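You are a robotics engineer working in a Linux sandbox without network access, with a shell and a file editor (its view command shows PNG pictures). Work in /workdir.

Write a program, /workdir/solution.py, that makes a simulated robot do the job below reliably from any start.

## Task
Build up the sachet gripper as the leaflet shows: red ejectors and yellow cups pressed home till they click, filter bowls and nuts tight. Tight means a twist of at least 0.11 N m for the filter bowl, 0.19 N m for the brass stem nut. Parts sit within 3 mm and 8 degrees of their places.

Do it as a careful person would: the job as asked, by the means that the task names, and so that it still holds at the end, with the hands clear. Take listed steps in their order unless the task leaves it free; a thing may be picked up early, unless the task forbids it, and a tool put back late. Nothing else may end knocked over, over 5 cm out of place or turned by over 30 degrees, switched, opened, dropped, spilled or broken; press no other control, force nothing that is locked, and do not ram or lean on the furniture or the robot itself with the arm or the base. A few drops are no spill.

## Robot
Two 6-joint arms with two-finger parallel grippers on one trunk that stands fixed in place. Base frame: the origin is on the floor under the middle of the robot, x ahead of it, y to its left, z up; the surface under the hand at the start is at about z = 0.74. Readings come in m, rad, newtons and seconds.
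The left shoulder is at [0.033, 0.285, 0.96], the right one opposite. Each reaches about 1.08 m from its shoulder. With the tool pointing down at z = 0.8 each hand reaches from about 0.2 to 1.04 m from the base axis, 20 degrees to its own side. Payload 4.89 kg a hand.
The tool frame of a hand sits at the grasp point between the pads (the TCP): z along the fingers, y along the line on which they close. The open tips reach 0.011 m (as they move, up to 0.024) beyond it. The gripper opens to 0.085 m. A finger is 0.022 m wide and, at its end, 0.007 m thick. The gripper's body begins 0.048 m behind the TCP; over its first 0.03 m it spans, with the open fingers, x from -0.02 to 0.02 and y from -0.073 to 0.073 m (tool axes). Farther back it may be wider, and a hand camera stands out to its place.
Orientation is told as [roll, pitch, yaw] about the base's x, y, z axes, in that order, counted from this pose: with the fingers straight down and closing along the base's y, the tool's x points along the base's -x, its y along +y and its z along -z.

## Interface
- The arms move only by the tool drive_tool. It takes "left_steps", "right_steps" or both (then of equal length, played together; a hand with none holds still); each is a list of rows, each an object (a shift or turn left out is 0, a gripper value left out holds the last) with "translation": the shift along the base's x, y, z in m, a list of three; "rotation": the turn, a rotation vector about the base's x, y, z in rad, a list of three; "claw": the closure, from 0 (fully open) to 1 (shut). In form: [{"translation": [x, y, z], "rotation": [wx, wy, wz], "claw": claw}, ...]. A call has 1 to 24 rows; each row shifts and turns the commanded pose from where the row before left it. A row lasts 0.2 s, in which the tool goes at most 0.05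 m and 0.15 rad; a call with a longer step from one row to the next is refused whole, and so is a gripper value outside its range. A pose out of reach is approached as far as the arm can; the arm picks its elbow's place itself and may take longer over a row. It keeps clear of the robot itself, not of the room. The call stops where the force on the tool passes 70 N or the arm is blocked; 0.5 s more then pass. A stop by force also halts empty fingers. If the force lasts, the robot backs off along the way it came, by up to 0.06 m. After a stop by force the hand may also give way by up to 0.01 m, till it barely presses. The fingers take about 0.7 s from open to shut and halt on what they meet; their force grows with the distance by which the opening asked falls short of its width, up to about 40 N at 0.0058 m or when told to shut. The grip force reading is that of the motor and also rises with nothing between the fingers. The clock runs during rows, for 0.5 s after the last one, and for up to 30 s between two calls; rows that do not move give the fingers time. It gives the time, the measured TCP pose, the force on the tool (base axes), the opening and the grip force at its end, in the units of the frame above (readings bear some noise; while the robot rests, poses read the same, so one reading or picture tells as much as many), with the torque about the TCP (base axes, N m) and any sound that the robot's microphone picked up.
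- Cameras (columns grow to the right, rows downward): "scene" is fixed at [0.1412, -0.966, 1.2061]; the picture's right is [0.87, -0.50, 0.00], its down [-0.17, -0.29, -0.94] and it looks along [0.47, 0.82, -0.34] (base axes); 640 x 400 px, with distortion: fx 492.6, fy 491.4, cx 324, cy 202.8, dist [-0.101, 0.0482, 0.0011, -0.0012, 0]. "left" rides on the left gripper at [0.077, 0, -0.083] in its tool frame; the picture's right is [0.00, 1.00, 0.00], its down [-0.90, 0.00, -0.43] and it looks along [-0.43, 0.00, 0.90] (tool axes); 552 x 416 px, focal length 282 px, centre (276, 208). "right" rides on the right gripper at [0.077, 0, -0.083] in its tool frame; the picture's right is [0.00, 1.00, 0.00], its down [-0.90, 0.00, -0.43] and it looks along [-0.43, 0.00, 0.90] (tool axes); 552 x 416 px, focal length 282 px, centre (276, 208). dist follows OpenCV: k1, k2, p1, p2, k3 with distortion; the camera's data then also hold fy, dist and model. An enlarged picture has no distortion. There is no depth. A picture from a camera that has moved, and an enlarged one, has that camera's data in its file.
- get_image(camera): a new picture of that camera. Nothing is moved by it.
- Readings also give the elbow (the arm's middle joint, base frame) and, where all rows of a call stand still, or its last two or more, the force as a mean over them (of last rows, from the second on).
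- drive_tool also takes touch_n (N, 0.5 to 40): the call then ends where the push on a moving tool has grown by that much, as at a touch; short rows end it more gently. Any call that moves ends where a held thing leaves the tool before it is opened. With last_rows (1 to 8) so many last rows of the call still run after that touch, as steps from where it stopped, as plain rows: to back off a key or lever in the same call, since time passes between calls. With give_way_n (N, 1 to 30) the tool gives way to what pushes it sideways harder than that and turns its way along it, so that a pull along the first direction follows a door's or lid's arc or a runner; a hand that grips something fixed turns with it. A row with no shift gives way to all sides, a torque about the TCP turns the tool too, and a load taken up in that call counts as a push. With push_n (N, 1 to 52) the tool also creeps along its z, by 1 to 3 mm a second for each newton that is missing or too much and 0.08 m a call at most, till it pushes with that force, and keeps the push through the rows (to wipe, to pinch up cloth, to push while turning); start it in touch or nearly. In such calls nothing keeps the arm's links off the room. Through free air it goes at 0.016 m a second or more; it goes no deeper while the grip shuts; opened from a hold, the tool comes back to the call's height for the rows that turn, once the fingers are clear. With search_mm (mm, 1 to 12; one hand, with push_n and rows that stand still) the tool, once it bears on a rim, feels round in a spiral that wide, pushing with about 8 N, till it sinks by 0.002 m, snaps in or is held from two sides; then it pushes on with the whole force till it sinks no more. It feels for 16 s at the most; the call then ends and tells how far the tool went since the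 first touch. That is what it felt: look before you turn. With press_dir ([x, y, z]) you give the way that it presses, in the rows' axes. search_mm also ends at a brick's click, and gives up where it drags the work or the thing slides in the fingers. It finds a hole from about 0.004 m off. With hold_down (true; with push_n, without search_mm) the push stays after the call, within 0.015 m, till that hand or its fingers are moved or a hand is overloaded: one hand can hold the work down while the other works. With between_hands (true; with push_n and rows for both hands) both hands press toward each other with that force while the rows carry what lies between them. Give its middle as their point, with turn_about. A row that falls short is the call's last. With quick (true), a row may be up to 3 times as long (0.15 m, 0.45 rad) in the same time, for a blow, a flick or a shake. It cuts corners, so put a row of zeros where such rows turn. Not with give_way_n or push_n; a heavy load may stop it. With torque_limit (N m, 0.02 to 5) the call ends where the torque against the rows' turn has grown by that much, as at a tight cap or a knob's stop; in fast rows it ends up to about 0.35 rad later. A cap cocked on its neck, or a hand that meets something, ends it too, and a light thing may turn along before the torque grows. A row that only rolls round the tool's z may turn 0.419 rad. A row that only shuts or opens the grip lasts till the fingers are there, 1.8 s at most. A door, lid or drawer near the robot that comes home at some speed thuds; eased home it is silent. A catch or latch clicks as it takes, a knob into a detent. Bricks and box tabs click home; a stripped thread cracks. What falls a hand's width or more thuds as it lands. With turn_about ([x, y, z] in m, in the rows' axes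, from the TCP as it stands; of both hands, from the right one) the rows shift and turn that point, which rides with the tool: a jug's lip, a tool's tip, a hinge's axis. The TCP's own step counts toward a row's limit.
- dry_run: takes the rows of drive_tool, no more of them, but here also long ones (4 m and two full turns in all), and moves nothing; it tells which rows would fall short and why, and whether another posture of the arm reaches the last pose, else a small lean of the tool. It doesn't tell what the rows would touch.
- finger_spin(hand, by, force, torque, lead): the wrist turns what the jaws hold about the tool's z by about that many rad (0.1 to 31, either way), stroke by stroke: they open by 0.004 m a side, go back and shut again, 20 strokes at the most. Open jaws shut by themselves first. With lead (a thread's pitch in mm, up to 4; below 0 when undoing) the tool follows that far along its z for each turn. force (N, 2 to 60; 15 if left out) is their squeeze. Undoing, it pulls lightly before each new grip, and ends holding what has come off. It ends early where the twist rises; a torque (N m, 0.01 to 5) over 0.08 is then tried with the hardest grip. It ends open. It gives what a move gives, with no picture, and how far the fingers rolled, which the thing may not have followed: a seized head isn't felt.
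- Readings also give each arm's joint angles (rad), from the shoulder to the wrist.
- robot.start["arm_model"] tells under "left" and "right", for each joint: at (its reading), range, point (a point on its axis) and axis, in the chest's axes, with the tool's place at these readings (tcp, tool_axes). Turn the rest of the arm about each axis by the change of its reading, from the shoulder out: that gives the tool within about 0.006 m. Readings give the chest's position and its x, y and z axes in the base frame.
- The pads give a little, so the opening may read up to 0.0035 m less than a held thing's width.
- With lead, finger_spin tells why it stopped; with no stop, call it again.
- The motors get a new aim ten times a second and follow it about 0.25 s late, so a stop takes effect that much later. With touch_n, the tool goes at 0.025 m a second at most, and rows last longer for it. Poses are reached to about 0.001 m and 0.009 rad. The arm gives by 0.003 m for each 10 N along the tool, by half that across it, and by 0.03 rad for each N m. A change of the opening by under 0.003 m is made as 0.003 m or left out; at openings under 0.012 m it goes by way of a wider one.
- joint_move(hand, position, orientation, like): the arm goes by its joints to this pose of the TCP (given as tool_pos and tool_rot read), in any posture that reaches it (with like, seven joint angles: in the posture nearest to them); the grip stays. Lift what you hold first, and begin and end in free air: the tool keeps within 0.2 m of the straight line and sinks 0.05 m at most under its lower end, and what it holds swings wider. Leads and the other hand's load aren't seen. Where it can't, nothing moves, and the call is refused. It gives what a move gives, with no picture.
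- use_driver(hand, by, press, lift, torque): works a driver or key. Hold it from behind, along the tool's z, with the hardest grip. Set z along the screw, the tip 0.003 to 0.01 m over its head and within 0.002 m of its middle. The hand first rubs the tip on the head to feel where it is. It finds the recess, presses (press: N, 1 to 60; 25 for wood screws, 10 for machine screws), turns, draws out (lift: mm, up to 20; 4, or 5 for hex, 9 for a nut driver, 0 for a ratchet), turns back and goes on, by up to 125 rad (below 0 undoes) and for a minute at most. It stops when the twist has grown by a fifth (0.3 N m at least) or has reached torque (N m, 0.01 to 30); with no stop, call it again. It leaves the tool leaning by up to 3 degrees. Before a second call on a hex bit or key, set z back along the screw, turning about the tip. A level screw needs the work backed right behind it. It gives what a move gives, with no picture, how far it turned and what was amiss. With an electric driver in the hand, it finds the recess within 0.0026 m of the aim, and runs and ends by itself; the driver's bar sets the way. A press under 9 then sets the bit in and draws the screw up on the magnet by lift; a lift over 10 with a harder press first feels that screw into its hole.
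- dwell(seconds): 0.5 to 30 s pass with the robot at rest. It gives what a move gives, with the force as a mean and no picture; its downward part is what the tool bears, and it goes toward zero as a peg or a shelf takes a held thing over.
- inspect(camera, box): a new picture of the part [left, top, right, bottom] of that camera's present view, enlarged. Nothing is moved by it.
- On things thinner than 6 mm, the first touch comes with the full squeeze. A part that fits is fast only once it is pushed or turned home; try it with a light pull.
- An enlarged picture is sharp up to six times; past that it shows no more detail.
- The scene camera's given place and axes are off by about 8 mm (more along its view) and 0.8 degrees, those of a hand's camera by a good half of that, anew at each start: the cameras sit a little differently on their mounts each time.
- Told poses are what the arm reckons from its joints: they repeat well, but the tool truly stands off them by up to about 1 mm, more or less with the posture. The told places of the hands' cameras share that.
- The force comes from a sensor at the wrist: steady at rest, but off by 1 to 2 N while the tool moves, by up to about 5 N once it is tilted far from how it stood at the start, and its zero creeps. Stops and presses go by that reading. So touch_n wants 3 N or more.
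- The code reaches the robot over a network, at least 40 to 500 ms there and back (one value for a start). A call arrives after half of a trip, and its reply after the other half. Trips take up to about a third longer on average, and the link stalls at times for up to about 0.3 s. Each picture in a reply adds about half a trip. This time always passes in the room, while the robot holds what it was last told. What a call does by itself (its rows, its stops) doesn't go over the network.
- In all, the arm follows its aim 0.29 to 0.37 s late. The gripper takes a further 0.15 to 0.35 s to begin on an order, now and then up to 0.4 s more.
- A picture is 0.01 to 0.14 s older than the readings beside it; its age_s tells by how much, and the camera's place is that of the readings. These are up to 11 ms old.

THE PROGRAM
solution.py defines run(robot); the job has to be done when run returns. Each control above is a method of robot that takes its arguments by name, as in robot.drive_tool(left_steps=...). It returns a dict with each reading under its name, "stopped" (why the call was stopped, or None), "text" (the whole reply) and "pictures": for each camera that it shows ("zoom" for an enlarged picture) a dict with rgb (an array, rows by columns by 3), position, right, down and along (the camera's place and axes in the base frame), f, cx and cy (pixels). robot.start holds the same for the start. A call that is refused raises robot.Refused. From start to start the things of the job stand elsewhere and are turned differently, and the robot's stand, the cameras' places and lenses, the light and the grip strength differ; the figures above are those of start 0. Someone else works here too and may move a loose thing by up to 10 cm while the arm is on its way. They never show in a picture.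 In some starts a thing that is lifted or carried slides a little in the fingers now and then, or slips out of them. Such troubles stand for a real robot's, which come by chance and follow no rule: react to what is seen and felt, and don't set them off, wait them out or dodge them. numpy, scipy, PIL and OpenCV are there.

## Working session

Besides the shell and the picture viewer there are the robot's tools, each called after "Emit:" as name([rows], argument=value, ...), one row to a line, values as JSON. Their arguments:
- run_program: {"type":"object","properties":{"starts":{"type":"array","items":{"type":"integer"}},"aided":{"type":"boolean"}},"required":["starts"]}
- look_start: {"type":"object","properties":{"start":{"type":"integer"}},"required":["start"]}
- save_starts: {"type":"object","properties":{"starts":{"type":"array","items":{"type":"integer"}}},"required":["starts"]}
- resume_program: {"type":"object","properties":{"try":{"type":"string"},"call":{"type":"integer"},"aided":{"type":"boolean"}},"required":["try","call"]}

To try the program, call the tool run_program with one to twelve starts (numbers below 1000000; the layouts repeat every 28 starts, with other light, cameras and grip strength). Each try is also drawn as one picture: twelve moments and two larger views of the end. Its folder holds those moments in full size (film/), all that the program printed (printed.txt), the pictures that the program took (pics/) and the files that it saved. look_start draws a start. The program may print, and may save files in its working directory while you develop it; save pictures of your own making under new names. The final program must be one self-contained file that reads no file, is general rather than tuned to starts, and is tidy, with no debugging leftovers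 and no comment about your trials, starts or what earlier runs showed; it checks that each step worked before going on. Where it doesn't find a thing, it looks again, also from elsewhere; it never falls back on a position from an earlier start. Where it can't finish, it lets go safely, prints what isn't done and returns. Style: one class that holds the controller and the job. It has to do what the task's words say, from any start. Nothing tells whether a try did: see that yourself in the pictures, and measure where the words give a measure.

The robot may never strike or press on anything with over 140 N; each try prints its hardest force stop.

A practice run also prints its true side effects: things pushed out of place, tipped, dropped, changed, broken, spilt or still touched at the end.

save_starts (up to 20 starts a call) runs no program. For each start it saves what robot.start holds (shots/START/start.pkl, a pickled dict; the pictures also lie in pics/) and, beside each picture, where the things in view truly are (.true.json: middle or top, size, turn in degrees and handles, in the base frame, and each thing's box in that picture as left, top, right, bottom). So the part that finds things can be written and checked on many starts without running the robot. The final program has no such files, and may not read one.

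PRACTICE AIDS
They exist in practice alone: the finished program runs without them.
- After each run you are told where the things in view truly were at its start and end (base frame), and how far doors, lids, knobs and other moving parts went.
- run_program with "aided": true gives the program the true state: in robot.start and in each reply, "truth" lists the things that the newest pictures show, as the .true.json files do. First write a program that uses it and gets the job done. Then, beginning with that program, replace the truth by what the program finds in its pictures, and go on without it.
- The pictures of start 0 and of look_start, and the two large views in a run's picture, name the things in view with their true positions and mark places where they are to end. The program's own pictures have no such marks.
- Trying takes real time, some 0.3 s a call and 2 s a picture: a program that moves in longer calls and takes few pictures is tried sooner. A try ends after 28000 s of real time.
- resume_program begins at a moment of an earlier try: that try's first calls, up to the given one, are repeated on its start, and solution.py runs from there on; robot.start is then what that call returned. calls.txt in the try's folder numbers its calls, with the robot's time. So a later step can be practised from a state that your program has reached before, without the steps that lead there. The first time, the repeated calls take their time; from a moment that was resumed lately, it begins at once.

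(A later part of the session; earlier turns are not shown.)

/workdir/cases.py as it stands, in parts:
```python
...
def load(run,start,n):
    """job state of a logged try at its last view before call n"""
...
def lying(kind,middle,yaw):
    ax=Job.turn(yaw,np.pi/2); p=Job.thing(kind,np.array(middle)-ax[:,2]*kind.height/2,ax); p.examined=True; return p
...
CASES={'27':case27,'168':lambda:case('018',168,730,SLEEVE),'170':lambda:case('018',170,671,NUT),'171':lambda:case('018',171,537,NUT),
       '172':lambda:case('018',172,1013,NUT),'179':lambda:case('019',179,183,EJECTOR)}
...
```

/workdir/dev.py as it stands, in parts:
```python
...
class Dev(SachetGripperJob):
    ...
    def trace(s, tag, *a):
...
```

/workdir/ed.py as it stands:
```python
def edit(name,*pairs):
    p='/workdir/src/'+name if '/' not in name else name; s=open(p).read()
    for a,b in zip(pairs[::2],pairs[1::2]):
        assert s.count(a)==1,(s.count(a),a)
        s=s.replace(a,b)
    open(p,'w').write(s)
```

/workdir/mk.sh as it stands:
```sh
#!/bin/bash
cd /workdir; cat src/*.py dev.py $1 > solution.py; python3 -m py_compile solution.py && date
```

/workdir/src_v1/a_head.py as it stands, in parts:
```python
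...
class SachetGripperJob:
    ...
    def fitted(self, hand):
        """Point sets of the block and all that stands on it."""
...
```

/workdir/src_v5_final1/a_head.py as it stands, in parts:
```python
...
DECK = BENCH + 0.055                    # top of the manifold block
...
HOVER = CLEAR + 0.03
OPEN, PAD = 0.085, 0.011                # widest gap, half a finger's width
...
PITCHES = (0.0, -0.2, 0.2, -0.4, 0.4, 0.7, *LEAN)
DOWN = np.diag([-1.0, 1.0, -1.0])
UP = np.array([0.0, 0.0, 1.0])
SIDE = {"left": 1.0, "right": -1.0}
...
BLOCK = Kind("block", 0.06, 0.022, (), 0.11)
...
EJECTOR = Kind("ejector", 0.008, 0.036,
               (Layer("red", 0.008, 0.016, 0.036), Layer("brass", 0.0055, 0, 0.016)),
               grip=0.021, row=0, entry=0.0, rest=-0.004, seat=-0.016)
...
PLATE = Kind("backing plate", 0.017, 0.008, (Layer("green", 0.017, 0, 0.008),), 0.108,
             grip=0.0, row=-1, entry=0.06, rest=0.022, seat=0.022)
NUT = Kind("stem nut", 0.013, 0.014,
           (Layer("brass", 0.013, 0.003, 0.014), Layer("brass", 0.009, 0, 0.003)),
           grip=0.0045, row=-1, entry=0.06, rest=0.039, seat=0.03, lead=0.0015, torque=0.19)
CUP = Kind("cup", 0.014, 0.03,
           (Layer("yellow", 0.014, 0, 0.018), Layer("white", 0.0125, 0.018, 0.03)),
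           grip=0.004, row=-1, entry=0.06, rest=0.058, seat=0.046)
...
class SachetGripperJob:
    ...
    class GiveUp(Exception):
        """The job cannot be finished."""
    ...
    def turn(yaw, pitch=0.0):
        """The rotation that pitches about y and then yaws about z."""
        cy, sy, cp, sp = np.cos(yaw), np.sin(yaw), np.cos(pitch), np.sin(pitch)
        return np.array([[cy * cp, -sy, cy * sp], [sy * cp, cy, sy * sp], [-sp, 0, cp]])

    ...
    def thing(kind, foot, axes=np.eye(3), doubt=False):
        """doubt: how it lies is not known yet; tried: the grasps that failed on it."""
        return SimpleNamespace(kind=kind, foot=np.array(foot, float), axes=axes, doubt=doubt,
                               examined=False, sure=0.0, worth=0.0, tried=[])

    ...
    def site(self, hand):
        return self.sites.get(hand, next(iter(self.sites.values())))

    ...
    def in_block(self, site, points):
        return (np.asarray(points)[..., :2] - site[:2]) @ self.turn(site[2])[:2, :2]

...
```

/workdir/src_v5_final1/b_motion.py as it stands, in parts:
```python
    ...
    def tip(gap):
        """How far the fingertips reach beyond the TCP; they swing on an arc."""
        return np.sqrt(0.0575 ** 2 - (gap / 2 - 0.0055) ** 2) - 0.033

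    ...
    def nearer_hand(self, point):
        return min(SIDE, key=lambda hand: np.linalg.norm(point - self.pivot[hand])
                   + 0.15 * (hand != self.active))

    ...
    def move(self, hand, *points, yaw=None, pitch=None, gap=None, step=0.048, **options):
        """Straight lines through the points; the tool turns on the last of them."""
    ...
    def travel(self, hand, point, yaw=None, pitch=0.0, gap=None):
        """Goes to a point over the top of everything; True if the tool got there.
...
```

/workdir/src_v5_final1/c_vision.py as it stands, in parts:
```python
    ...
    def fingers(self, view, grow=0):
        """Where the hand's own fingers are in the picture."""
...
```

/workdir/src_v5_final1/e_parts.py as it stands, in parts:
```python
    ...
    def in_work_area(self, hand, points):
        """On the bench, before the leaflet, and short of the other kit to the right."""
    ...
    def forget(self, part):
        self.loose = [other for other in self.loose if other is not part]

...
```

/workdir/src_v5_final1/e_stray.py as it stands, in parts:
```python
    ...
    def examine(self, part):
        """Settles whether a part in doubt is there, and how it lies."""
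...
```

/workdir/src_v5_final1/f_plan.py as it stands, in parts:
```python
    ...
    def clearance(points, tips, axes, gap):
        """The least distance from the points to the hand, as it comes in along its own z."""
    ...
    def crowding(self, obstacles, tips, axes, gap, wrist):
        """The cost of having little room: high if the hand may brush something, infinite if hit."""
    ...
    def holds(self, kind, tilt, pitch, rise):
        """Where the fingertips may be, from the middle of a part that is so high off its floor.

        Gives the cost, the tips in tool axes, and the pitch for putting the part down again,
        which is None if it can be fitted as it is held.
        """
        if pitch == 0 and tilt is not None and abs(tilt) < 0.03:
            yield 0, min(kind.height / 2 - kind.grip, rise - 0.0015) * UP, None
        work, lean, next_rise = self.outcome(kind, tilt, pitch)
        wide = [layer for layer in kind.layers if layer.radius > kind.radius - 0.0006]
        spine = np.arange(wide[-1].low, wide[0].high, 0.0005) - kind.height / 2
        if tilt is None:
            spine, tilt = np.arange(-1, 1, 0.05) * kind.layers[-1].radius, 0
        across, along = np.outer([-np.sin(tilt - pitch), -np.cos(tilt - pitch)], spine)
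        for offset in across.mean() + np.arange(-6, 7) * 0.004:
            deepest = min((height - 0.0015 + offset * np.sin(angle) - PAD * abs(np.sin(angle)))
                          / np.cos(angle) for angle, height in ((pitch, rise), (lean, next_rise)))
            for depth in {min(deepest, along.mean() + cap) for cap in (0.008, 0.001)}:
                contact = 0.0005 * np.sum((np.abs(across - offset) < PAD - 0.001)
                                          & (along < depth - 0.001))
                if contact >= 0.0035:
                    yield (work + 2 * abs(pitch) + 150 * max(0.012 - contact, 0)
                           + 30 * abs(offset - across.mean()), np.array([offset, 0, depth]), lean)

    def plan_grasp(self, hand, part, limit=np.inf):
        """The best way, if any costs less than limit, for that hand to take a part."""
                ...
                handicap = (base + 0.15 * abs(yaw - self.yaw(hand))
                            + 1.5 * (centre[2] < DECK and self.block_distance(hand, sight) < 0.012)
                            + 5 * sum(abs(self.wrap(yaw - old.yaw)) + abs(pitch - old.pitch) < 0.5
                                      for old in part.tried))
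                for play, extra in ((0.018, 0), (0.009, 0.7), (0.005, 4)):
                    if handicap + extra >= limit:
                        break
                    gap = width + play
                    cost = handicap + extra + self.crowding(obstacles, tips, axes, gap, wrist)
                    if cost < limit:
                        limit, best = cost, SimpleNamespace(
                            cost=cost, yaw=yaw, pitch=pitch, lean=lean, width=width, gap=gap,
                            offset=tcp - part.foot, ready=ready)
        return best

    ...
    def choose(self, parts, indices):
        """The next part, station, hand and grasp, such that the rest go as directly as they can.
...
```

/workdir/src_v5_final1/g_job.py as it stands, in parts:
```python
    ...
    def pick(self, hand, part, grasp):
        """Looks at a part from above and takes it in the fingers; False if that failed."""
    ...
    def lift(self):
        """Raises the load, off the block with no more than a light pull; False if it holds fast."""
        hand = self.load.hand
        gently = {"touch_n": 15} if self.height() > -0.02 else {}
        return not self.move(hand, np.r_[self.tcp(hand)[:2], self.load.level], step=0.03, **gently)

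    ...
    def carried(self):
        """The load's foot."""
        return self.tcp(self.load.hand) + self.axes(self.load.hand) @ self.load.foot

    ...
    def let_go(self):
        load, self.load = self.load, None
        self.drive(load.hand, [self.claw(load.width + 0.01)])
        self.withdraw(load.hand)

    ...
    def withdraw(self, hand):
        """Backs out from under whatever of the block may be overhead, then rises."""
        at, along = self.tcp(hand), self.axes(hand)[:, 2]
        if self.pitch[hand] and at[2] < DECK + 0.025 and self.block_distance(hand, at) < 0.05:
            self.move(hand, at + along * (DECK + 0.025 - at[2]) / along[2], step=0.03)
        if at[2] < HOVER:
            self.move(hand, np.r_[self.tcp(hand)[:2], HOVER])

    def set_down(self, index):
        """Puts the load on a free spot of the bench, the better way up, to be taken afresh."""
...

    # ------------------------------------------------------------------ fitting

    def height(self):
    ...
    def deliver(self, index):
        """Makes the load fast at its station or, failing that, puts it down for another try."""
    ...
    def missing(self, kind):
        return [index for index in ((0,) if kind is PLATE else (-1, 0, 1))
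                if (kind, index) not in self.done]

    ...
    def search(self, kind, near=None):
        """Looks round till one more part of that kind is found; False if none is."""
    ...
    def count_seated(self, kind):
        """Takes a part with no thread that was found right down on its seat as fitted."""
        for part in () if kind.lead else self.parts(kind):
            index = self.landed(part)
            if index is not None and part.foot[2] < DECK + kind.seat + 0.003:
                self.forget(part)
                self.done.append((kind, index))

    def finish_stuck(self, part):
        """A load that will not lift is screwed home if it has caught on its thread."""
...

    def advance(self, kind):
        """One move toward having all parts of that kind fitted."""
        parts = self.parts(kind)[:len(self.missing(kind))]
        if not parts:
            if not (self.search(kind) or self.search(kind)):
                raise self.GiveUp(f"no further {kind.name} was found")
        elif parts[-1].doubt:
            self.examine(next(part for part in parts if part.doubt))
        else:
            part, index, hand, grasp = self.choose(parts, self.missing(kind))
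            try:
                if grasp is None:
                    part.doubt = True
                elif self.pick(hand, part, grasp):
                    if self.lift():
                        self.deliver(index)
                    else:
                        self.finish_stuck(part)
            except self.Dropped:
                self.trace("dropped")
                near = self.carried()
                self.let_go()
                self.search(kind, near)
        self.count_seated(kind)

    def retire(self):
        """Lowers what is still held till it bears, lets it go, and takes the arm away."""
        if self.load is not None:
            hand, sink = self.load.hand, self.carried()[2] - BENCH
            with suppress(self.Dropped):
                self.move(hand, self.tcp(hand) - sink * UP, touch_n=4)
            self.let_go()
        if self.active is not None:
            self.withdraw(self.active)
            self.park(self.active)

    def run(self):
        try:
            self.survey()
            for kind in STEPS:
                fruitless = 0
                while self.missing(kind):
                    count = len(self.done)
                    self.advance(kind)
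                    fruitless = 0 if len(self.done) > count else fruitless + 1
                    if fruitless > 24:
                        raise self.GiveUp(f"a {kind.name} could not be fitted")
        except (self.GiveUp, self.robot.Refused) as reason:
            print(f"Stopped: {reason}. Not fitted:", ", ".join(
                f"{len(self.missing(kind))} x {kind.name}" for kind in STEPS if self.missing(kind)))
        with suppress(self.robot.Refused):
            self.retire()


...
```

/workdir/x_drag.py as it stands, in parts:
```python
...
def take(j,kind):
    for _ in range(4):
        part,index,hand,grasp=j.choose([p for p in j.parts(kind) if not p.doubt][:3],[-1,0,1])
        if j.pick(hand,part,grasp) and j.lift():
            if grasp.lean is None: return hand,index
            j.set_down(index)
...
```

```bash
cd /workdir; cat > t28.py <<'EOF'
import glob,re,collections
rows=[]
for d in sorted(glob.glob('runs/01[5-9]_*')):
    try: L=open(d+'/log.txt').read().split('\n')
    except: continue
    ev=[l for l in L if ']   . ' not in l]
    for i,l in enumerate(ev):
        m=re.search(r'\] grasp (\w+) \{kind=(.*?) foot=\[(.*?)\].*cost=([\d.]+) yaw=\S+ pitch=(\S+) lean=(\S+)',l)
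        if not m: continue
        nxt=[x for x in ev[i+1:i+5] if '] look' not in x and 'SLIDE' not in x]
        ok=bool(nxt) and any(k in nxt[0] for k in ('] enter','] rest','DROP','dropped','] stroke'))
        rows.append((float(m[4]),ok,m[2],m[3],m[5],m[6],d))
for lo,hi in ((0,5),(5,10),(10,15),(15,20),(20,25),(25,30),(30,35),(35,99)):
    r=[x for x in rows if lo<=x[0]<hi]; print(lo,hi,len(r),sum(x[1] for x in r))
for x in rows:
    if x[0]>22 and x[1]: print(x)
EOF
python3 t28.py; cat ed.py; grep -n "def \|# ----" src/f_plan.py
```

```text
0 5 981 929
5 10 109 103
10 15 32 22
15 20 6 1
20 25 3 1
25 30 2 0
30 35 6 1
35 99 18 1
(22.6747, True, 'filter element', '0.5902 0.1285 0.746 ', '0.2', '0.0', 'runs/015_start113')
(46.6896, True, 'ejector', ' 0.6163 -0.1402  0.748 ', '-0.58', '-0.58', 'runs/018_start175')
(34.6401, True, 'filter element', ' 0.6296 -0.1062  0.746 ', '-0.2', '-0.2', 'runs/018_start175')
def edit(name,*pairs):
    p='/workdir/src/'+name if '/' not in name else name; s=open(p).read()
    for a,b in zip(pairs[::2],pairs[1::2]):
        assert s.count(a)==1,(s.count(a),a)
        s=s.replace(a,b)
    open(p,'w').write(s)
2:    # ------------------------------------------------------------ room to grasp
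6:    def surface(kind):
16:    def shell(self, *things):
20:    def floor(self, part):
24:    def obstacles(self, hand, part):
40:    def clearance(points, tips, axes, gap):
55:    def crowding(self, obstacles, tips, axes, gap, wrist):
64:    def posture(self, hand, points, pitch, yaw):
76:    def serves(self, hand, kind, point):
80:    # ------------------------------------------------------------ ways to grasp
82:    def sides(self, part):
99:    def outcome(self, kind, tilt, pitch):
110:    def holds(self, kind, tilt, pitch, rise):
134:    def plan_grasp(self, hand, part, limit=np.inf):
170:    def plan_route(self, part, indices, limit=np.inf):
184:    def choose(self, parts, indices):
197:    # ------------------------------------------------------------ ways to let go
199:    def plan_release(self, part, yaw, pitch, obstacles):
210:    def plan_fitting(self, goal):
219:    def laid(self, spot, yaw, pitch):
226:    def free_spots(self, index):
239:    def plan_rest(self, index, pitch):
263:    def righted(self, part):
```

```bash
cd /workdir; cat > /tmp/e1.py <<'EOF'
import sys; sys.path.insert(0,'/workdir')
from ed import edit
edit('f_plan.py',
'''        wide = [layer for layer in kind.layers if layer.radius > kind.radius - 0.0006]
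        spine = np.arange(wide[-1].low, wide[0].high, 0.0005) - kind.height / 2
        if tilt is None:
            spine, tilt = np.arange(-1, 1, 0.05) * kind.layers[-1].radius, 0
        across, along = np.outer([-np.sin(tilt - pitch), -np.cos(tilt - pitch)], spine)
        for offset in across.mean() + np.arange(-6, 7) * 0.004:
''',
'''        if tilt is None:        # the pads may cover any piece of the ends
            spiral = np.arange(40) + 0.5
            across, along = (kind.layers[-1].radius * np.sqrt(spiral / 40)
                             * np.array([np.cos(2.4 * spiral), np.sin(2.4 * spiral)]))
            offsets, caps = np.arange(-10, 11) * 0.002, (0.008, 0.001, -0.001, -0.003)
        else:                   # they must cover a piece of the axis
            wide = [layer for layer in kind.layers if layer.radius > kind.radius - 0.0006]
            spine = np.arange(wide[-1].low, wide[0].high, 0.0005) - kind.height / 2
            across, along = np.outer([-np.sin(tilt - pitch), -np.cos(tilt - pitch)], spine)
            offsets, caps = np.arange(-6, 7) * 0.004, (0.008, 0.001)
        for offset in across.mean() + offsets:
''',
'for cap in (0.008, 0.001)}','for cap in caps}',
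'''    # ------------------------------------------------------------ ways to let go
''',
'''    # ------------------------------------------------------------- ways to shove

    def slides(self, hand, part):
        """Free ways for a part to slide, as cost, direction and length; room makes them cheap."""
        known, unknown = self.obstacles(hand, part)
        body, on_deck = self.body(part), self.middle(part)[2] > DECK
        for angle, length in product(np.arange(16) * np.pi / 8, (0.015, 0.03, 0.05)):
            shift = length * self.turn(angle)[:, 0]
            faces = ConvexHull(np.vstack([body, body + shift])).equations
            end = self.middle(part) + shift
            outside = max(np.abs(self.in_block(self.site(hand), end))
                          - [BLOCK.radius, BLOCK.length])
            if ((known @ faces[:, :3].T + faces[:, 3]).max(1).min(initial=1) < -0.002
                    or (outside > -0.015 if on_deck else not self.in_work_area(hand, end[None])[0])):
                continue
            room = np.linalg.norm((np.vstack([known, unknown]) - end)[:, :2], axis=1).min(initial=1)
            room = room if on_deck else min(room, outside)
            yield 300 * max(0.04 - room, 0) + 20 * length, angle, length

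    def strokes(self, part, angle, yaw, pitch):
        """Where shut fingertips can begin to push a part that way; dear if they meet it askew."""
        (way, aside, _), axes = self.turn(angle).T, self.turn(yaw, pitch) @ DOWN
        shell, middle = self.shell(part), self.middle(part)
        floor = self.floor(part) + PAD * abs(np.sin(pitch))
        heights = {0.002, 0.008, shell[:, 2].max() - self.floor(part) - 0.005}
        for height, offset in product(heights, np.arange(-5, 6) * 0.005):
            abreast = np.r_[middle[:2], floor + height] + offset * aside
            askew = self.clearance(middle + np.outer(np.arange(-0.03, 0.03, 0.003), way),
                                   abreast, axes, 0)
            tips = abreast - (0.03 + np.ptp(shell @ way) / 2) * way
            for _ in range(4):
                tips += way * (min(self.clearance(shell, tips, axes, 0), 0.02) - 0.003)
            if self.clearance(shell, tips + 0.008 * way, axes, 0) < -0.002:
                yield 400 * np.clip(askew, 0, 0.012) + 30 * abs(offset) + 50 * height, tips

    def plan_shove(self, part):
        """The best stroke for pushing a part that cannot be grasped to where it has more room."""
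        best = SimpleNamespace(cost=40.0, hand=None)
        for hand in SIDE:
            obstacles = self.obstacles(hand, part)
            ways = sorted((cost + 2 * abs(pitch) + 3 * part.shoved.count(angle), angle, length,
                           angle + quarter * np.pi / 2, pitch)
                          for cost, angle, length in self.slides(hand, part)
                          for quarter in range(4) for pitch in PITCHES)
            for base, angle, length, yaw, pitch in ways:
                axes, shift = self.turn(yaw, pitch) @ DOWN, (length + 0.003) * self.turn(angle)[:, 0]
                for extra, tips in self.strokes(part, angle, yaw, pitch) if base < best.cost else ():
                    tcp = tips - self.tip(0) * axes[:, 2]
                    back = (DECK + 0.025 - tips[2]) / np.cos(pitch) * axes[:, 2]
                    posture = base + extra < best.cost and self.posture(
                        hand, (tcp, tcp + shift, tcp - back, np.r_[(tcp - back)[:2], HOVER]),
                        pitch, yaw)
                    if posture:
                        cost = base + extra + max(
                            self.crowding(obstacles, tips + share * shift, axes, 0, posture[1])
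                            for share in np.linspace(0, 1, 4))
                        if cost < best.cost:
                            best = SimpleNamespace(cost=cost, hand=hand, yaw=posture[0], pitch=pitch,
                                                   angle=angle, tcp=tcp, shift=shift, back=back)
        return best if best.hand else None

    # ------------------------------------------------------------ ways to let go
''')
edit('a_head.py','tried=[])','tried=[], shoved=[])')
EOF
python3 /tmp/e1.py; cat > t29.py <<'EOF'
from cases import *
def c171():
    j=load('018',171,470); return j,[p for p in j.loose if p.kind is NUT and p.examined][-1]
def c179():
    j=load('019',179,183); p=lying(EJECTOR,np.array([0.7824,-0.1006,0.748])+0.018*np.array([0.333,0.943,0]),np.arctan2(0.943,0.333))
    j.loose=[q for q in j.loose if q.kind is not EJECTOR]+[p]; j.done=[(EJECTOR,0),(EJECTOR,1)]; return j,p
CASES['171']=c171; CASES['179']=c179
if __name__=='__main__':
  for name,f in CASES.items():
    j,p=f(); p.shoved=[]
    print(name,p.kind.name,'rel',j.in_block(j.site('right'),j.middle(p)),'axis',p.axes[:,2])
    for h in SIDE:
        t=time.time(); g=j.plan_grasp(h,p)
        print('   ',h,None if g is None else f"cost {g.cost:.1f} yaw {g.yaw:.2f} pitch {g.pitch} w {g.width} gap {g.gap:.3f} {room(j,h,p,g)}",f'{time.time()-t:.1f}s')
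    t=time.time(); s=j.plan_shove(p)
    print('    shove',None if s is None else f"cost {s.cost:.1f} {s.hand} yaw {s.yaw:.2f} pitch {s.pitch} tips {s.tcp+j.tip(0)*(j.turn(s.yaw,s.pitch)@DOWN)[:,2]-j.middle(p)} shift {s.shift}",f'{time.time()-t:.1f}s')
EOF
python3 t29.py
```

```text
27 stem nut rel [-0.048 -0.078] axis [0.05   0.9988 0.    ]
    left cost 37.2 yaw -0.05 pitch -0.58 w 0.014 gap 0.032 (np.float64(-0.001609201834155508), array([ 0.0101, -0.    , -0.001 ])) 0.9s
    right cost 37.2 yaw -0.05 pitch -0.58 w 0.014 gap 0.032 (np.float64(-0.0016092018341555148), array([ 0.0101, -0.    , -0.001 ])) 1.3s
    shove cost 36.6 left yaw 0.00 pitch -0.4 tips [-0.015   0.0196 -0.0007] shift [-0.    -0.053 -0.   ] 52.7s
168 spacer sleeve rel [-0.0191  0.0091] axis [0.8384 0.545  0.    ]
    left cost 35.6 yaw 0.58 pitch 0.2 w 0.02 gap 0.038 (np.float64(-0.002463661613232103), array([ 0.0082, -0.    ,  0.008 ])) 0.5s
    right cost 34.4 yaw 0.58 pitch 0.2 w 0.02 gap 0.038 (np.float64(-0.001716327322383927), array([ 0.0082, -0.    ,  0.008 ])) 0.7s
    shove cost 7.7 left yaw -3.14 pitch -0.4 tips [-0.005  -0.0259  0.0023] shift [ 0.     0.033 -0.   ] 11.7s
170 stem nut rel [ 0.0487 -0.0963] axis [0.2745 0.9616 0.    ]
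    left None 0.9s
    right None 1.5s
    shove cost 9.1 right yaw 0.00 pitch 0.4 tips [ 0.02    0.0165 -0.0007] shift [-0.    -0.053 -0.   ] 49.2s
171 stem nut rel [-0.0035 -0.0569] axis [0. 0. 1.]
    left cost 28.8 yaw -0.52 pitch 0.0 w 0.026 gap 0.044 (np.float64(-0.003566651596835904), array([0.    , 0.    , 0.0025])) 2.2s
    right cost 28.7 yaw -0.52 pitch 0.0 w 0.026 gap 0.044 (np.float64(-0.0035031032301142545), array([0.    , 0.    , 0.0025])) 2.3s
    shove cost 10.9 right yaw 0.79 pitch 0.0 tips [0.0191 0.0191 0.001 ] shift [-0.0127 -0.0127 -0.    ] 27.0s
172 stem nut rel [-0.0191 -0.064 ] axis [ 0.8962 -0.4437  0.    ]
    left cost 39.1 yaw -0.46 pitch 0.0 w 0.026 gap 0.035 (np.float64(-0.003915661421357675), array([-0.0093, -0.    ,  0.001 ])) 0.8s
    right cost 42.6 yaw -0.46 pitch 0.2 w 0.026 gap 0.031 (np.float64(-0.0037282996377246483), array([-0.0092,  0.    ,  0.0008])) 0.9s
    shove cost 38.3 left yaw 0.39 pitch 0.4 tips [-0.001   0.0285 -0.0067] shift [ 0.0069 -0.0166 -0.    ] 16.0s
179 ejector rel [0.0607 0.0172] axis [0.333  0.9429 0.    ]
    left None 0.4s
    right None 0.8s
    shove None 33.2s
```

```bash
cd /workdir; cp src_v5_final1/f_plan.py src/f_plan.py; cat > /tmp/e2.py <<'EOF'
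import sys; sys.path.insert(0,'/workdir')
from ed import edit
s=open('/workdir/src/f_plan.py').read()
a=s.index("        wide = [layer for layer in kind.layers if layer.radius > kind.radius - 0.0006]")
b=s.index("    def plan_grasp(")
s=s[:a]+'''        wide = [layer for layer in kind.layers if layer.radius > kind.radius - 0.0006]
        if tilt is None:
            across = along = np.zeros(1)
            offsets, caps = np.arange(-10, 11) * 0.002, (0.008, 0.001, -0.001, -0.003)
        else:
            spine = np.arange(wide[-1].low, wide[0].high, 0.0005) - kind.height / 2
            across, along = np.outer([-np.sin(tilt - pitch), -np.cos(tilt - pitch)], spine)
            offsets, caps = np.arange(-6, 7) * 0.004, (0.008, 0.001)
        for offset in across.mean() + offsets:
            deepest = min((height - 0.0015 + offset * np.sin(angle) - PAD * abs(np.sin(angle)))
                          / np.cos(angle) for angle, height in ((pitch, rise), (lean, next_rise)))
            for depth in {min(deepest, along.mean() + cap) for cap in caps}:
                if tilt is None:    # the pads need some of the ends, or else some of the axis
                    short = np.array([abs(offset) - PAD, -depth])
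                    contact = kind.layers[-1].radius - max(
                        short.max(), np.hypot(*short) if short.min() > 0 else -1)
                else:
                    contact = 0.0005 * np.sum((np.abs(across - offset) < PAD - 0.001)
                                              & (along < depth - 0.001))
                if contact >= 0.0035:
                    yield (work + 2 * abs(pitch) + 150 * max(0.012 - contact, 0)
                           + 30 * abs(offset - across.mean()), np.array([offset, 0, depth]), lean)

'''+s[b:]
open('/workdir/src/f_plan.py','w').write(s)
edit('f_plan.py',
'''    # ------------------------------------------------------------ ways to let go
''',
'''    # ------------------------------------------------------------- ways to shove

    def prospect(self, hand, part, obstacles, shift):
        """The cost of sliding a part by that shift: low where a hand then has room round it."""
        middle = self.middle(part)
        core, end = middle + 0.7 * (self.body(part) - middle), middle + shift
        faces = ConvexHull(np.vstack([core, core + shift])).equations
        inside = min([BLOCK.radius, BLOCK.length] - np.abs(self.in_block(self.site(hand), end)))
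        borne = inside > 0.015 if end[2] > DECK else self.in_work_area(hand, end[None])[0]
        if not borne or np.any((obstacles[0] @ faces[:, :3].T + faces[:, 3]).max(1) < 0):
            return np.inf
        tips, gap = np.r_[end[:2], self.floor(part) + 0.002], 2 * part.kind.radius + 0.009
        costs = [min(self.crowding(obstacles, tips, self.turn(yaw) @ DOWN, gap, tips + UP), 20)
                 for yaw in np.arange(8) * np.pi / 8]
        return (min(costs) + np.mean(costs)) / 3 + 100 * max(inside + 0.02, 0) * (end[2] < DECK)

    def strokes(self, part, way, axes):
        """Where shut fingertips can begin to push a part that way, dearer if they meet it askew."""
        shell, middle, floor = self.shell(part), self.middle(part), self.floor(part)
        path = middle + np.outer(np.arange(-0.03, 0.03, 0.003), way)
        heights = {0.002, 0.008, shell[:, 2].max() - floor - 0.005}
        for height, offset in product(heights, np.arange(-5, 6) * 0.005):
            tips = np.r_[middle[:2], floor + height + PAD * abs(axes[2, 0])]
            tips += offset * np.cross(UP, way)
            askew = np.clip(self.clearance(path, tips, axes, 0), 0, 0.012)
            tips -= (0.025 + np.ptp(shell @ way) / 2) * way
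            for _ in range(4):
                tips += (min(self.clearance(shell, tips, axes, 0), 0.02) - 0.003) * way
            if self.clearance(shell, tips + 0.012 * way, axes, 0) < -0.003:
                yield 400 * askew + 30 * abs(offset) + 50 * height, tips

    def plan_shove(self, hand, part):
        """The best stroke, if there is one, for pushing a part to where it has more room."""
        obstacles, best, limit = self.obstacles(hand, part), None, 40
        shifts = {angle: np.outer((0, 0.015, 0.03, 0.045), self.turn(angle)[:, 0])
                  for angle in np.arange(16) * np.pi / 8}
        ends = {angle: [np.inf] + [self.prospect(hand, part, obstacles, shift)
                                   + 3 * part.shoved.count(angle) for shift in shifts[angle][1:]]
                for angle in shifts}
        for pitch, angle, quarter in product(PITCHES, shifts, np.arange(4) * np.pi / 2):
            way, axes = self.turn(angle)[:, 0], self.turn(angle + quarter, pitch) @ DOWN
            least = min(ends[angle]) + 2 * abs(pitch)
            for extra, tips in self.strokes(part, way, axes) if least < limit else ():
                tcp = tips - self.tip(0) * axes[:, 2]
                back = max(DECK + 0.035 - tips[2], 0.02) / np.cos(pitch) * axes[:, 2]
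                posture = least + extra < limit and self.posture(
                    hand, (tcp, tcp - back, np.r_[(tcp - back)[:2], HOVER]), pitch, angle + quarter)
                worst = 0
                for shift, end in zip(shifts[angle], ends[angle]) if posture else ():
                    worst = max(worst, self.crowding(obstacles, tips + shift, axes, 0, posture[1]))
                    cost = end + 2 * abs(pitch) + extra + worst
                    if cost < limit:
                        limit, best = cost, SimpleNamespace(
                            yaw=posture[0], pitch=pitch, angle=angle, begin=tcp, back=back,
                            shift=shift + 0.003 * way, cost=cost)
                    if least + extra + worst >= limit:
                        break
        return best

    # ------------------------------------------------------------ ways to let go
''')
EOF
python3 /tmp/e2.py; sed -i 's/s=j.plan_shove(p)/h=j.nearer_hand(j.middle(p)); s=j.plan_shove(h,p)/; s/{s.hand}/{h}/; s/s\.tcp+/s.begin+/' t29.py; python3 t29.py
```

```text
27 stem nut rel [-0.048 -0.078] axis [0.05   0.9988 0.    ]
    left cost 36.2 yaw -0.05 pitch -0.58 w 0.014 gap 0.032 (np.float64(-0.00149346511206069), array([ 0.01, -0.  , -0.  ])) 1.0s
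    right cost 36.2 yaw -0.05 pitch -0.58 w 0.014 gap 0.032 (np.float64(-0.0014934651120606934), array([ 0.01, -0.  , -0.  ])) 1.4s
    shove cost 30.4 right yaw -2.36 pitch 0.99 tips [-0.0244  0.0103 -0.0018] shift [ 0.0127 -0.0127 -0.    ] 5.7s
168 spacer sleeve rel [-0.0191  0.0091] axis [0.8384 0.545  0.    ]
    left cost 35.6 yaw 0.58 pitch 0.2 w 0.02 gap 0.038 (np.float64(-0.002463661613232103), array([ 0.0082, -0.    ,  0.008 ])) 0.6s
    right cost 34.4 yaw 0.58 pitch 0.2 w 0.02 gap 0.038 (np.float64(-0.001716327322383927), array([ 0.0082, -0.    ,  0.008 ])) 0.8s
    shove cost 9.9 right yaw -0.00 pitch 0.2 tips [-0.005  -0.0264  0.0002] shift [ 0.     0.033 -0.   ] 3.1s
170 stem nut rel [ 0.0487 -0.0963] axis [0.2745 0.9616 0.    ]
    left None 1.0s
    right cost 36.6 yaw 2.86 pitch -0.4 w 0.014 gap 0.032 (np.float64(-0.001113491982096513), array([ 0.016, -0.   , -0.001])) 1.8s
    shove cost 17.0 right yaw 0.00 pitch 0.4 tips [ 0.015   0.0179 -0.0007] shift [-0.    -0.048 -0.   ] 8.1s
171 stem nut rel [-0.0035 -0.0569] axis [0. 0. 1.]
    left cost 28.8 yaw -0.52 pitch 0.0 w 0.026 gap 0.044 (np.float64(-0.003566651596835904), array([0.    , 0.    , 0.0025])) 1.9s
    right cost 28.7 yaw -0.52 pitch 0.0 w 0.026 gap 0.044 (np.float64(-0.0035031032301142545), array([0.    , 0.    , 0.0025])) 2.0s
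    shove cost 14.8 right yaw 1.96 pitch 0.0 tips [0.023  0.0095 0.001 ] shift [-0.0166 -0.0069 -0.    ] 4.9s
172 stem nut rel [-0.0191 -0.064 ] axis [ 0.8962 -0.4437  0.    ]
    left cost 39.1 yaw -0.46 pitch 0.0 w 0.026 gap 0.035 (np.float64(-0.003915661421357675), array([-0.0093, -0.    ,  0.001 ])) 1.0s
    right cost 42.6 yaw -0.46 pitch 0.2 w 0.026 gap 0.031 (np.float64(-0.0037282996377246483), array([-0.0092,  0.    ,  0.0008])) 1.2s
    shove cost 14.8 right yaw 0.00 pitch 0.0 tips [ 0.01    0.0332 -0.011 ] shift [-0.    -0.018 -0.   ] 2.9s
179 ejector rel [0.0607 0.0172] axis [0.333  0.9429 0.    ]
    left None 0.5s
    right None 0.9s
    shove cost 26.8 right yaw 0.00 pitch 0.0 tips [0.02  0.028 0.   ] shift [-0.    -0.048 -0.   ] 5.0s
```

```bash
cd /workdir; cat > t30.py <<'EOF'
from t29 import *
import sys
for name in sys.argv[1:]:
    j,p=CASES[name](); p.shoved=[]; h=j.nearer_hand(j.middle(p)); ob=j.obstacles(h,p)
    print(name,[(k.name[:5],i) for k,i in j.done if k in (PLATE,NUT,CUP)])
    for angle in np.arange(16)*np.pi/8:
        way=j.turn(angle)[:,0]; sh=np.outer((0,.015,.03,.045),way)
        ends=[j.prospect(h,p,ob,s) for s in sh[1:]]
        if min(ends)==np.inf: continue
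        best=[(99,)]*3
        for pitch,q in product(PITCHES,np.arange(4)*np.pi/2):
            axes=j.turn(angle+q,pitch)@DOWN
            for extra,tips in j.strokes(p,way,axes):
                tcp=tips-j.tip(0)*axes[:,2]; po=j.posture(h,(tcp,),pitch,angle+q)
                if not po: continue
                w=j.crowding(ob,tips,axes,0,po[1])
                for k in range(3):
                    if w==np.inf: break
                    w=max(w,j.crowding(ob,tips+sh[k+1],axes,0,po[1])); best[k]=min(best[k],(round(float(w+extra),1),round(float(extra),1),pitch,round(float(q),1)))
        print(f"  {np.degrees(angle):5.0f}",np.round(ends,1),best[:2])
EOF
python3 t30.py 171 172
```

```text
171 [('backi', 0)]
      0 [ 7.5 13.3 13.3] [(99,), (99,)]
     22 [7.9 5.7 4.9] [(99,), (99,)]
     45 [13.3  6.9 13.3] [(30.0, 1.4, 0.7, 0.0), (30.0, 1.4, 0.7, 0.0)]
     68 [ 8.5 13.3 13.3] [(28.9, 1.8, -0.2, 1.6), (28.9, 1.8, -0.2, 1.6)]
     90 [ 8.5 13.3  inf] [(30.0, 2.8, 0.2, 4.7), (30.0, 2.8, 0.2, 4.7)]
    112 [ 8.5 13.3 13.3] [(24.9, 1.4, -0.4, 3.1), (24.9, 1.4, -0.4, 3.1)]
    135 [13.3 13.3 13.3] [(8.3, 0.9, -0.2, 3.1), (9.5, 3.5, -0.4, 3.1)]
    158 [13.3 13.3  inf] [(6.2, 1.8, -0.2, 3.1), (6.2, 1.8, -0.2, 3.1)]
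    180 [13.3 13.3  inf] [(1.3, 0.2, -0.2, 1.6), (1.9, 0.4, 0.0, 1.6)]
    202 [13.3 13.3  inf] [(1.5, 0.8, 0.0, 1.6), (4.5, 0.2, -0.2, 1.6)]
    225 [13.3  inf  inf] [(1.6, 1.0, 0.0, 0.0), (3.9, 0.9, -0.2, 0.0)]
    315 [13.3 13.3  inf] [(7.5, 3.0, 0.4, 1.6), (10.4, 3.0, 0.4, 1.6)]
    338 [13.3 13.3  inf] [(99,), (99,)]
172 [('backi', 0), ('stem ', -1), ('stem ', 1)]
      0 [13.3 13.3 13.3] [(99,), (99,)]
     22 [13.3 13.3  5.8] [(99,), (99,)]
     45 [13.3  8.3  7.5] [(99,), (99,)]
     68 [13.3 13.3 13.3] [(34.3, 6.1, -0.4, 3.1), (34.3, 6.1, -0.4, 3.1)]
     90 [13.3 13.3 13.3] [(12.3, 6.1, 0.0, 4.7), (12.3, 6.1, 0.0, 4.7)]
    247 [13.3  inf  inf] [(2.7, 0.1, -0.4, 4.7), (23.0, 0.1, -0.4, 4.7)]
    270 [13.3 13.3  inf] [(1.5, 0.4, 0.0, 1.6), (5.1, 0.7, 0.0, 1.6)]
    292 [13.3  inf  inf] [(9.1, 2.7, 0.4, 1.6), (27.8, 2.6, 0.2, 1.6)]
```

```bash
cd /workdir; cat > /tmp/e3.py <<'EOF'
import sys; sys.path.insert(0,'/workdir')
from ed import edit
s=open('/workdir/src/f_plan.py').read()
a=s.index("    def prospect("); b=s.index("    def strokes(")
s=s[:a]+'''    def is_easy(self, hand, part):
        """Whether that hand has room to take the part."""
        grasp = self.plan_grasp(hand, part, CRAMPED + 5)
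        return grasp is not None and not grasp.cramped

    def slides(self, hand, part, points, way):
        """The shifts that way, from none on, by which a part can slide unhindered.

        They keep it on the deck or on the bench, and take it no further under the block.
        """
        middle, shifts = self.middle(part), np.outer(np.arange(4) * 0.015, way)
        core = middle + 0.7 * (self.body(part) - middle)
        inside = np.min([BLOCK.radius, BLOCK.length]
                        - np.abs(self.in_block(self.site(hand), middle + shifts)), 1)
        safe = (inside > 0.015 if middle[2] > DECK else
                self.in_work_area(hand, middle + shifts) & (inside < max(inside[0] + 0.001, -0.02)))
        for count, shift in enumerate(shifts[1:], 1):
            faces = ConvexHull(np.vstack([core, core + shift])).equations
            if not safe[count] or np.any((points @ faces[:, :3].T + faces[:, 3]).max(1) < 0):
                return shifts[:count]
        return shifts

'''+s[b:]
a=s.index("    def plan_shove("); b=s.index("    # ------------------------------------------------------------ ways to let go")
s=s[:a]+'''    def plan_shove(self, hand, part, limit):
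        """The best stroke, if any costs less than limit, for pushing a part to where it has room.

        The part must not be listed among the loose ones.
        """
        obstacles, best, ends = self.obstacles(hand, part), None, {}
        for angle in np.arange(16) * np.pi / 8:
            way = self.turn(angle)[:, 0]
            shifts = self.slides(hand, part, obstacles[0], way)
            for pitch, yaw in product(PITCHES, angle + np.arange(4) * np.pi / 2):
                axes = self.turn(yaw, pitch) @ DOWN
                for extra, tips in self.strokes(part, way, axes) if len(shifts) > 1 else ():
                    base = extra + 2 * abs(pitch) + 4 * part.shoved.count(angle)
                    tcp = tips - self.tip(0) * axes[:, 2]
                    ready = tcp - max(DECK + 0.035 - tips[2], 0.02) / np.cos(pitch) * axes[:, 2]
                    posture = base < limit and self.posture(
                        hand, (tcp, ready, np.r_[ready[:2], HOVER]), pitch, yaw)
                    worst = 0
                    for count, shift in enumerate(shifts) if posture else ():
                        worst = max(worst,
                                    self.crowding(obstacles, tips + shift, axes, 0, posture[1]))
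                        if base + worst >= limit or worst > CRAMPED:
                            break
                        if count and (angle, count) not in ends:
                            moved = self.thing(part.kind, part.foot + shift, part.axes)
                            ends[angle, count] = 0 if self.is_easy(hand, moved) else 30 - count
                        cost = base + worst + ends.get((angle, count), np.inf)
                        if cost < limit:
                            limit, best = cost, SimpleNamespace(
                                cost=cost, yaw=posture[0], pitch=pitch, angle=angle, ready=ready,
                                begin=tcp, shift=shift + 0.003 * way)
        return best

'''+s[b:]
open('/workdir/src/f_plan.py','w').write(s)
edit('f_plan.py',
'''                    cost = handicap + extra + self.crowding(obstacles, tips, axes, gap, wrist)
                    if cost < limit:
                        limit, best = cost, SimpleNamespace(
                            cost=cost, yaw=yaw, pitch=pitch, lean=lean, width=width, gap=gap,
                            offset=tcp - part.foot, ready=ready)
''','''                    crowding = self.crowding(obstacles, tips, axes, gap, wrist)
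                    cost = handicap + extra + crowding
                    if cost < limit:
                        limit, best = cost, SimpleNamespace(
                            cost=cost, yaw=yaw, pitch=pitch, lean=lean, width=width, gap=gap,
                            offset=tcp - part.foot, ready=ready, cramped=crowding > CRAMPED)
''')
edit('a_head.py','''DOWN = np.diag''','''CRAMPED = 20                            # the cost from which the hand may brush something
DOWN = np.diag''')
EOF
python3 /tmp/e3.py; cat > /tmp/e4.py <<'EOF'
s=open('/workdir/t29.py').read()
s=s.replace("s=j.plan_shove(h,p)","j.forget(p); s=j.plan_shove(h,p,60)")
s+='''    if name=='27':
        j.loose=[]; g=j.plan_grasp(h,p); print('   without the cup',f"cost {g.cost:.1f} yaw {g.yaw:.2f} pitch {g.pitch} w {g.width} gap {g.gap:.3f} {room(j,h,p,g)}")
'''
open('/workdir/t29.py','w').write(s)
EOF
python3 /tmp/e4.py; python3 t29.py | grep -v "^    left\|^    right"
```

```text
27 stem nut rel [-0.048 -0.078] axis [0.05   0.9988 0.    ]
    shove None 3.7s
   without the cup cost 15.1 yaw -0.05 pitch -0.58 w 0.014 gap 0.032 (np.float64(0.00261089039772012), array([ 0.014 , -0.    , -0.0026]))
168 spacer sleeve rel [-0.0191  0.0091] axis [0.8384 0.545  0.    ]
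    shove cost 6.1 right yaw -0.00 pitch 0.2 tips [-0.005  -0.0264  0.0002] shift [ 0.     0.018 -0.   ] 7.6s
170 stem nut rel [ 0.0487 -0.0963] axis [0.2745 0.9616 0.    ]
    shove cost 7.9 right yaw -1.18 pitch 0.7 tips [ 0.0271 -0.005  -0.0039] shift [-0.0443 -0.0184 -0.    ] 17.6s
171 stem nut rel [-0.0035 -0.0569] axis [0. 0. 1.]
    shove cost 6.6 right yaw 2.75 pitch 0.2 tips [ 0.0294 -0.0013  0.0042] shift [-0.0166  0.0069 -0.    ] 30.1s
172 stem nut rel [-0.0191 -0.064 ] axis [ 0.8962 -0.4437  0.    ]
    shove cost 30.5 right yaw 0.00 pitch 0.0 tips [ 0.01    0.0332 -0.011 ] shift [-0.    -0.018 -0.   ] 18.1s
179 ejector rel [0.0607 0.0172] axis [0.333  0.9429 0.    ]
    shove cost 38.5 right yaw 0.00 pitch 0.0 tips [0.02  0.028 0.   ] shift [-0.    -0.048 -0.   ] 10.8s
```

```bash
cd /workdir; cat > /tmp/e5.py <<'EOF'
import sys; sys.path.insert(0,'/workdir')
from ed import edit
s=open('/workdir/src/f_plan.py').read()
a=s.index("    def slides("); b=s.index("    def strokes(")
s=s[:a]+'''    def slides(self, hand, part, points, way):
        """The shifts, from none on, that a part makes unhindered as it is pushed that way.

        They keep it on the deck or on the bench, and take it no further under the block.
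        """
        rolls = np.cross(UP, part.axes[:, 2]) * (not part.kind.length)
        if 0.35 < abs(rolls @ way) < 0.8:       # half rolling, half sliding: it could go anywhere
            return []
        way = rolls / (rolls @ way) if abs(rolls @ way) > 0.5 else way
        middle, shifts = self.middle(part), np.outer(np.arange(4) * SHOVE, way)
        core = middle + 0.7 * (self.body(part) - middle)
        inside = np.min([BLOCK.radius, BLOCK.length]
                        - np.abs(self.in_block(self.site(hand), middle + shifts)), 1)
        safe = (inside > 0.015 if middle[2] > DECK else
                self.in_work_area(hand, middle + shifts) & (inside < max(inside[0] + 0.001, -0.02)))
        for count, shift in enumerate(shifts[1:], 1):
            faces = ConvexHull(np.vstack([core, core + shift])).equations
            if not safe[count] or np.any((points @ faces[:, :3].T + faces[:, 3]).max(1) < 0):
                return shifts[:count]
        return shifts

'''+s[b:]
open('/workdir/src/f_plan.py','w').write(s)
edit('f_plan.py',
'''    def plan_shove(self, hand, part, limit):
        """The best stroke, if any costs less than limit, for pushing a part to where it has room.

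        The part must not be listed among the loose ones.
        """
        obstacles, best, ends = self.obstacles(hand, part), None, {}
''','''    def plan_shove(self, hand, part):
        """The best stroke, or None, for pushing an unlisted part to where it is easier to take."""
        obstacles, best, limit, ends = self.obstacles(hand, part), None, 60, {}
''',
'''                        worst = max(worst,
                                    self.crowding(obstacles, tips + shift, axes, 0, posture[1]))
''','''                        worst = max(worst, self.crowding(obstacles, tips + count * SHOVE * way,
                                                         axes, 0, posture[1]))
''',
'shift=shift + 0.003 * way)','shift=(count * SHOVE + 0.003) * way)')
edit('a_head.py','''CRAMPED = 20 ''','''SHOVE = 0.015                           # a shove is up to three times as long
CRAMPED = 20 ''',
'''"""doubt: how it lies is not known yet; tried: the grasps that failed on it."""''',
'''"""doubt: how it lies is not known yet; tried: failed grasps; shoved: past directions."""''')
s=open('/workdir/src/g_job.py').read()
a=s.index("    def advance("); b=s.index("    def retire(")
print(s[a:b])
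s=s[:a]+'''    def fetch(self, hand, part, grasp):
        """Takes a part and lifts it; True if it then hangs in the fingers."""
        if not self.pick(hand, part, grasp):
            return False
        if self.lift():
            return True
        self.finish_stuck(part)
        return False

    def blocker(self, part):
        """A loose part, easy to take, that keeps the hands from another one; None if none does."""
        everything, found = self.loose, None
        apart = [np.linalg.norm(self.middle(other) - self.middle(part)) for other in everything]
        for other in (everything[k] for k in np.argsort(apart) if 0 < apart[k] < 0.1):
            if other.kind is not PLATE and any(self.is_easy(hand, other) for hand in SIDE):
                self.forget(other)
                if any(self.is_easy(hand, part) for hand in SIDE):
                    found = other
                    break
        self.loose = everything
        return found

    def make_room(self, part, grasp):
        """For a part that is hard to take: moves a neighbour away or, failing that, shoves it.

        False if the grasp is to be tried as it is.
        """
        cramped = grasp is None or grasp.cramped
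        other = self.blocker(part) if cramped else None
        self.trace("blocker", cramped, other)
        if other is None:
            spent = grasp is None or len(part.tried) >= (1 if cramped else 3)
            return spent and self.shove(part)
        if other.doubt:
            self.examine(other)
        elif self.fetch(*self.errand(other)):
            self.set_down(0)
        return True

    def advance(self, kind):
        """One move toward having all parts of that kind fitted."""
        parts = self.parts(kind)[:len(self.missing(kind))]
        if not parts:
            if not (self.search(kind) or self.search(kind)):
                raise self.GiveUp(f"no further {kind.name} was found")
        elif parts[-1].doubt:
            self.examine(next(part for part in parts if part.doubt))
        else:
            part, index, hand, grasp = self.choose(parts, self.missing(kind))
            try:
                if not self.make_room(part, grasp):
                    part.doubt = grasp is None
                    if grasp and self.fetch(hand, part, grasp):
                        self.deliver(index)
            except self.Dropped:
                self.trace("dropped")
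                lost, near = self.load.kind, self.carried()
                self.let_go()
                self.search(lost, near)
        self.count_seated(kind)

'''+s[b:]
open('/workdir/src/g_job.py','w').write(s)
edit('g_job.py',
'''        if other.doubt:
            self.examine(other)
        elif self.fetch(*self.errand(other)):
            self.set_down(0)
        return True
''','''        _, index, hand, grasp = self.choose([other], [0])
        if other.doubt:
            self.examine(other)
        elif self.fetch(hand, other, grasp):
            self.set_down(index)
        return True
''',
'''        if other is None:
            spent''','''        if other is None:
            spent''',
'fruitless > 24','fruitless > 36',
'''    # ------------------------------------------------------------------ fitting
''','''    def shove(self, part):
        """Pushes a part along, slowly, with the shut fingers; False if there is no way to."""
        hand = self.nearer_hand(self.middle(part))
        self.forget(part)
        stroke = self.plan_shove(hand, part)
        self.loose.append(part)
        self.trace("shove", hand, part, stroke, stroke and stroke.shift)
        if stroke is None:
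            return False
        if (self.travel(hand, np.r_[stroke.ready[:2], HOVER], stroke.yaw, stroke.pitch, 0)
                and not self.move(hand, stroke.ready, touch_n=8)):
            if not self.move(hand, stroke.begin, step=0.01, touch_n=5):
                self.move(hand, stroke.begin + stroke.shift, step=0.003, touch_n=6)
                part.foot = part.foot + (self.tcp(hand) - stroke.begin) * [0.7, 0.7, 0]
            self.move(hand, self.tcp(hand) + stroke.ready - stroke.begin, step=0.02)
        self.withdraw(hand)
        part.doubt, part.tried = True, []
        part.shoved.append(stroke.angle)
        return True

    # ------------------------------------------------------------------ fitting
''')
EOF
python3 /tmp/e5.py >/dev/null; sed -i 's/plan_shove(h,p,60)/plan_shove(h,p)/' t29.py; python3 t29.py | grep -v "^    left\|^    right"; python3 fin.py /tmp/final_try.py
for x in "018_start168 1413" "018_start170 1244" "018_start171 848" "018_start172 1838" "019_start179 222"; do set -- $x; echo $1 $(awk -v t=$2 '$2>t-1 && $2<t+5' runs/$1/calls.txt | tr '\n' ';'); done
```

```text
27 stem nut rel [-0.048 -0.078] axis [0.05   0.9988 0.    ]
    shove None 4.6s
   without the cup cost 15.1 yaw -0.05 pitch -0.58 w 0.014 gap 0.032 (np.float64(0.00261089039772012), array([ 0.014 , -0.    , -0.0026]))
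168 spacer sleeve rel [-0.0191  0.0091] axis [0.8384 0.545  0.    ]
    shove cost 6.1 right yaw -0.00 pitch 0.2 tips [-0.005  -0.0264  0.0002] shift [ 0.     0.018 -0.   ] 4.9s
170 stem nut rel [ 0.0487 -0.0963] axis [0.2745 0.9616 0.    ]
    shove cost 11.7 right yaw 0.00 pitch 0.4 tips [ 0.015   0.0179 -0.0007] shift [-0.    -0.018 -0.   ] 11.2s
171 stem nut rel [-0.0035 -0.0569] axis [0. 0. 1.]
    shove cost 6.6 right yaw 2.75 pitch 0.2 tips [ 0.0294 -0.0013  0.0042] shift [-0.0166  0.0069 -0.    ] 24.4s
172 stem nut rel [-0.0191 -0.064 ] axis [ 0.8962 -0.4437  0.    ]
    shove cost 12.3 right yaw 0.00 pitch 0.0 tips [ 0.01   -0.0247  0.008 ] shift [ 0.     0.033 -0.   ] 7.8s
179 ejector rel [0.0607 0.0172] axis [0.333  0.9429 0.    ]
    shove cost 38.5 right yaw 0.00 pitch 0.0 tips [0.02  0.028 0.   ] shift [-0.    -0.048 -0.   ] 7.4s
1786 lines
018_start168 652 1412.8 s drive_tool;653 1415.0 s dwell;654 1415.2 s get_image;655 1416.4 s drive_tool;656 1417.5 s drive_tool;
018_start170 554 1244.4 s drive_tool;555 1246.6 s dwell;556 1246.9 s get_image;557 1248.2 s drive_tool;
018_start171 433 848.4 s drive_tool;434 850.5 s dwell;435 850.6 s get_image;436 851.6 s drive_tool;437 852.5 s drive_tool;
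018_start172 850 1838.3 s drive_tool;851 1840.5 s dwell;852 1840.6 s get_image;853 1842.3 s drive_tool;
019_start179 128 222.3 s drive_tool;129 224.5 s dwell;130 224.7 s get_image;131 226.3 s drive_tool;
```

```bash
cd /workdir; printf 'def TEST(j):\n    j.survey(); j.photograph("left"); j.retire()\n' > x_survey.py; ./mk.sh x_survey.py
```

```text
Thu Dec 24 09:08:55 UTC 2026
```

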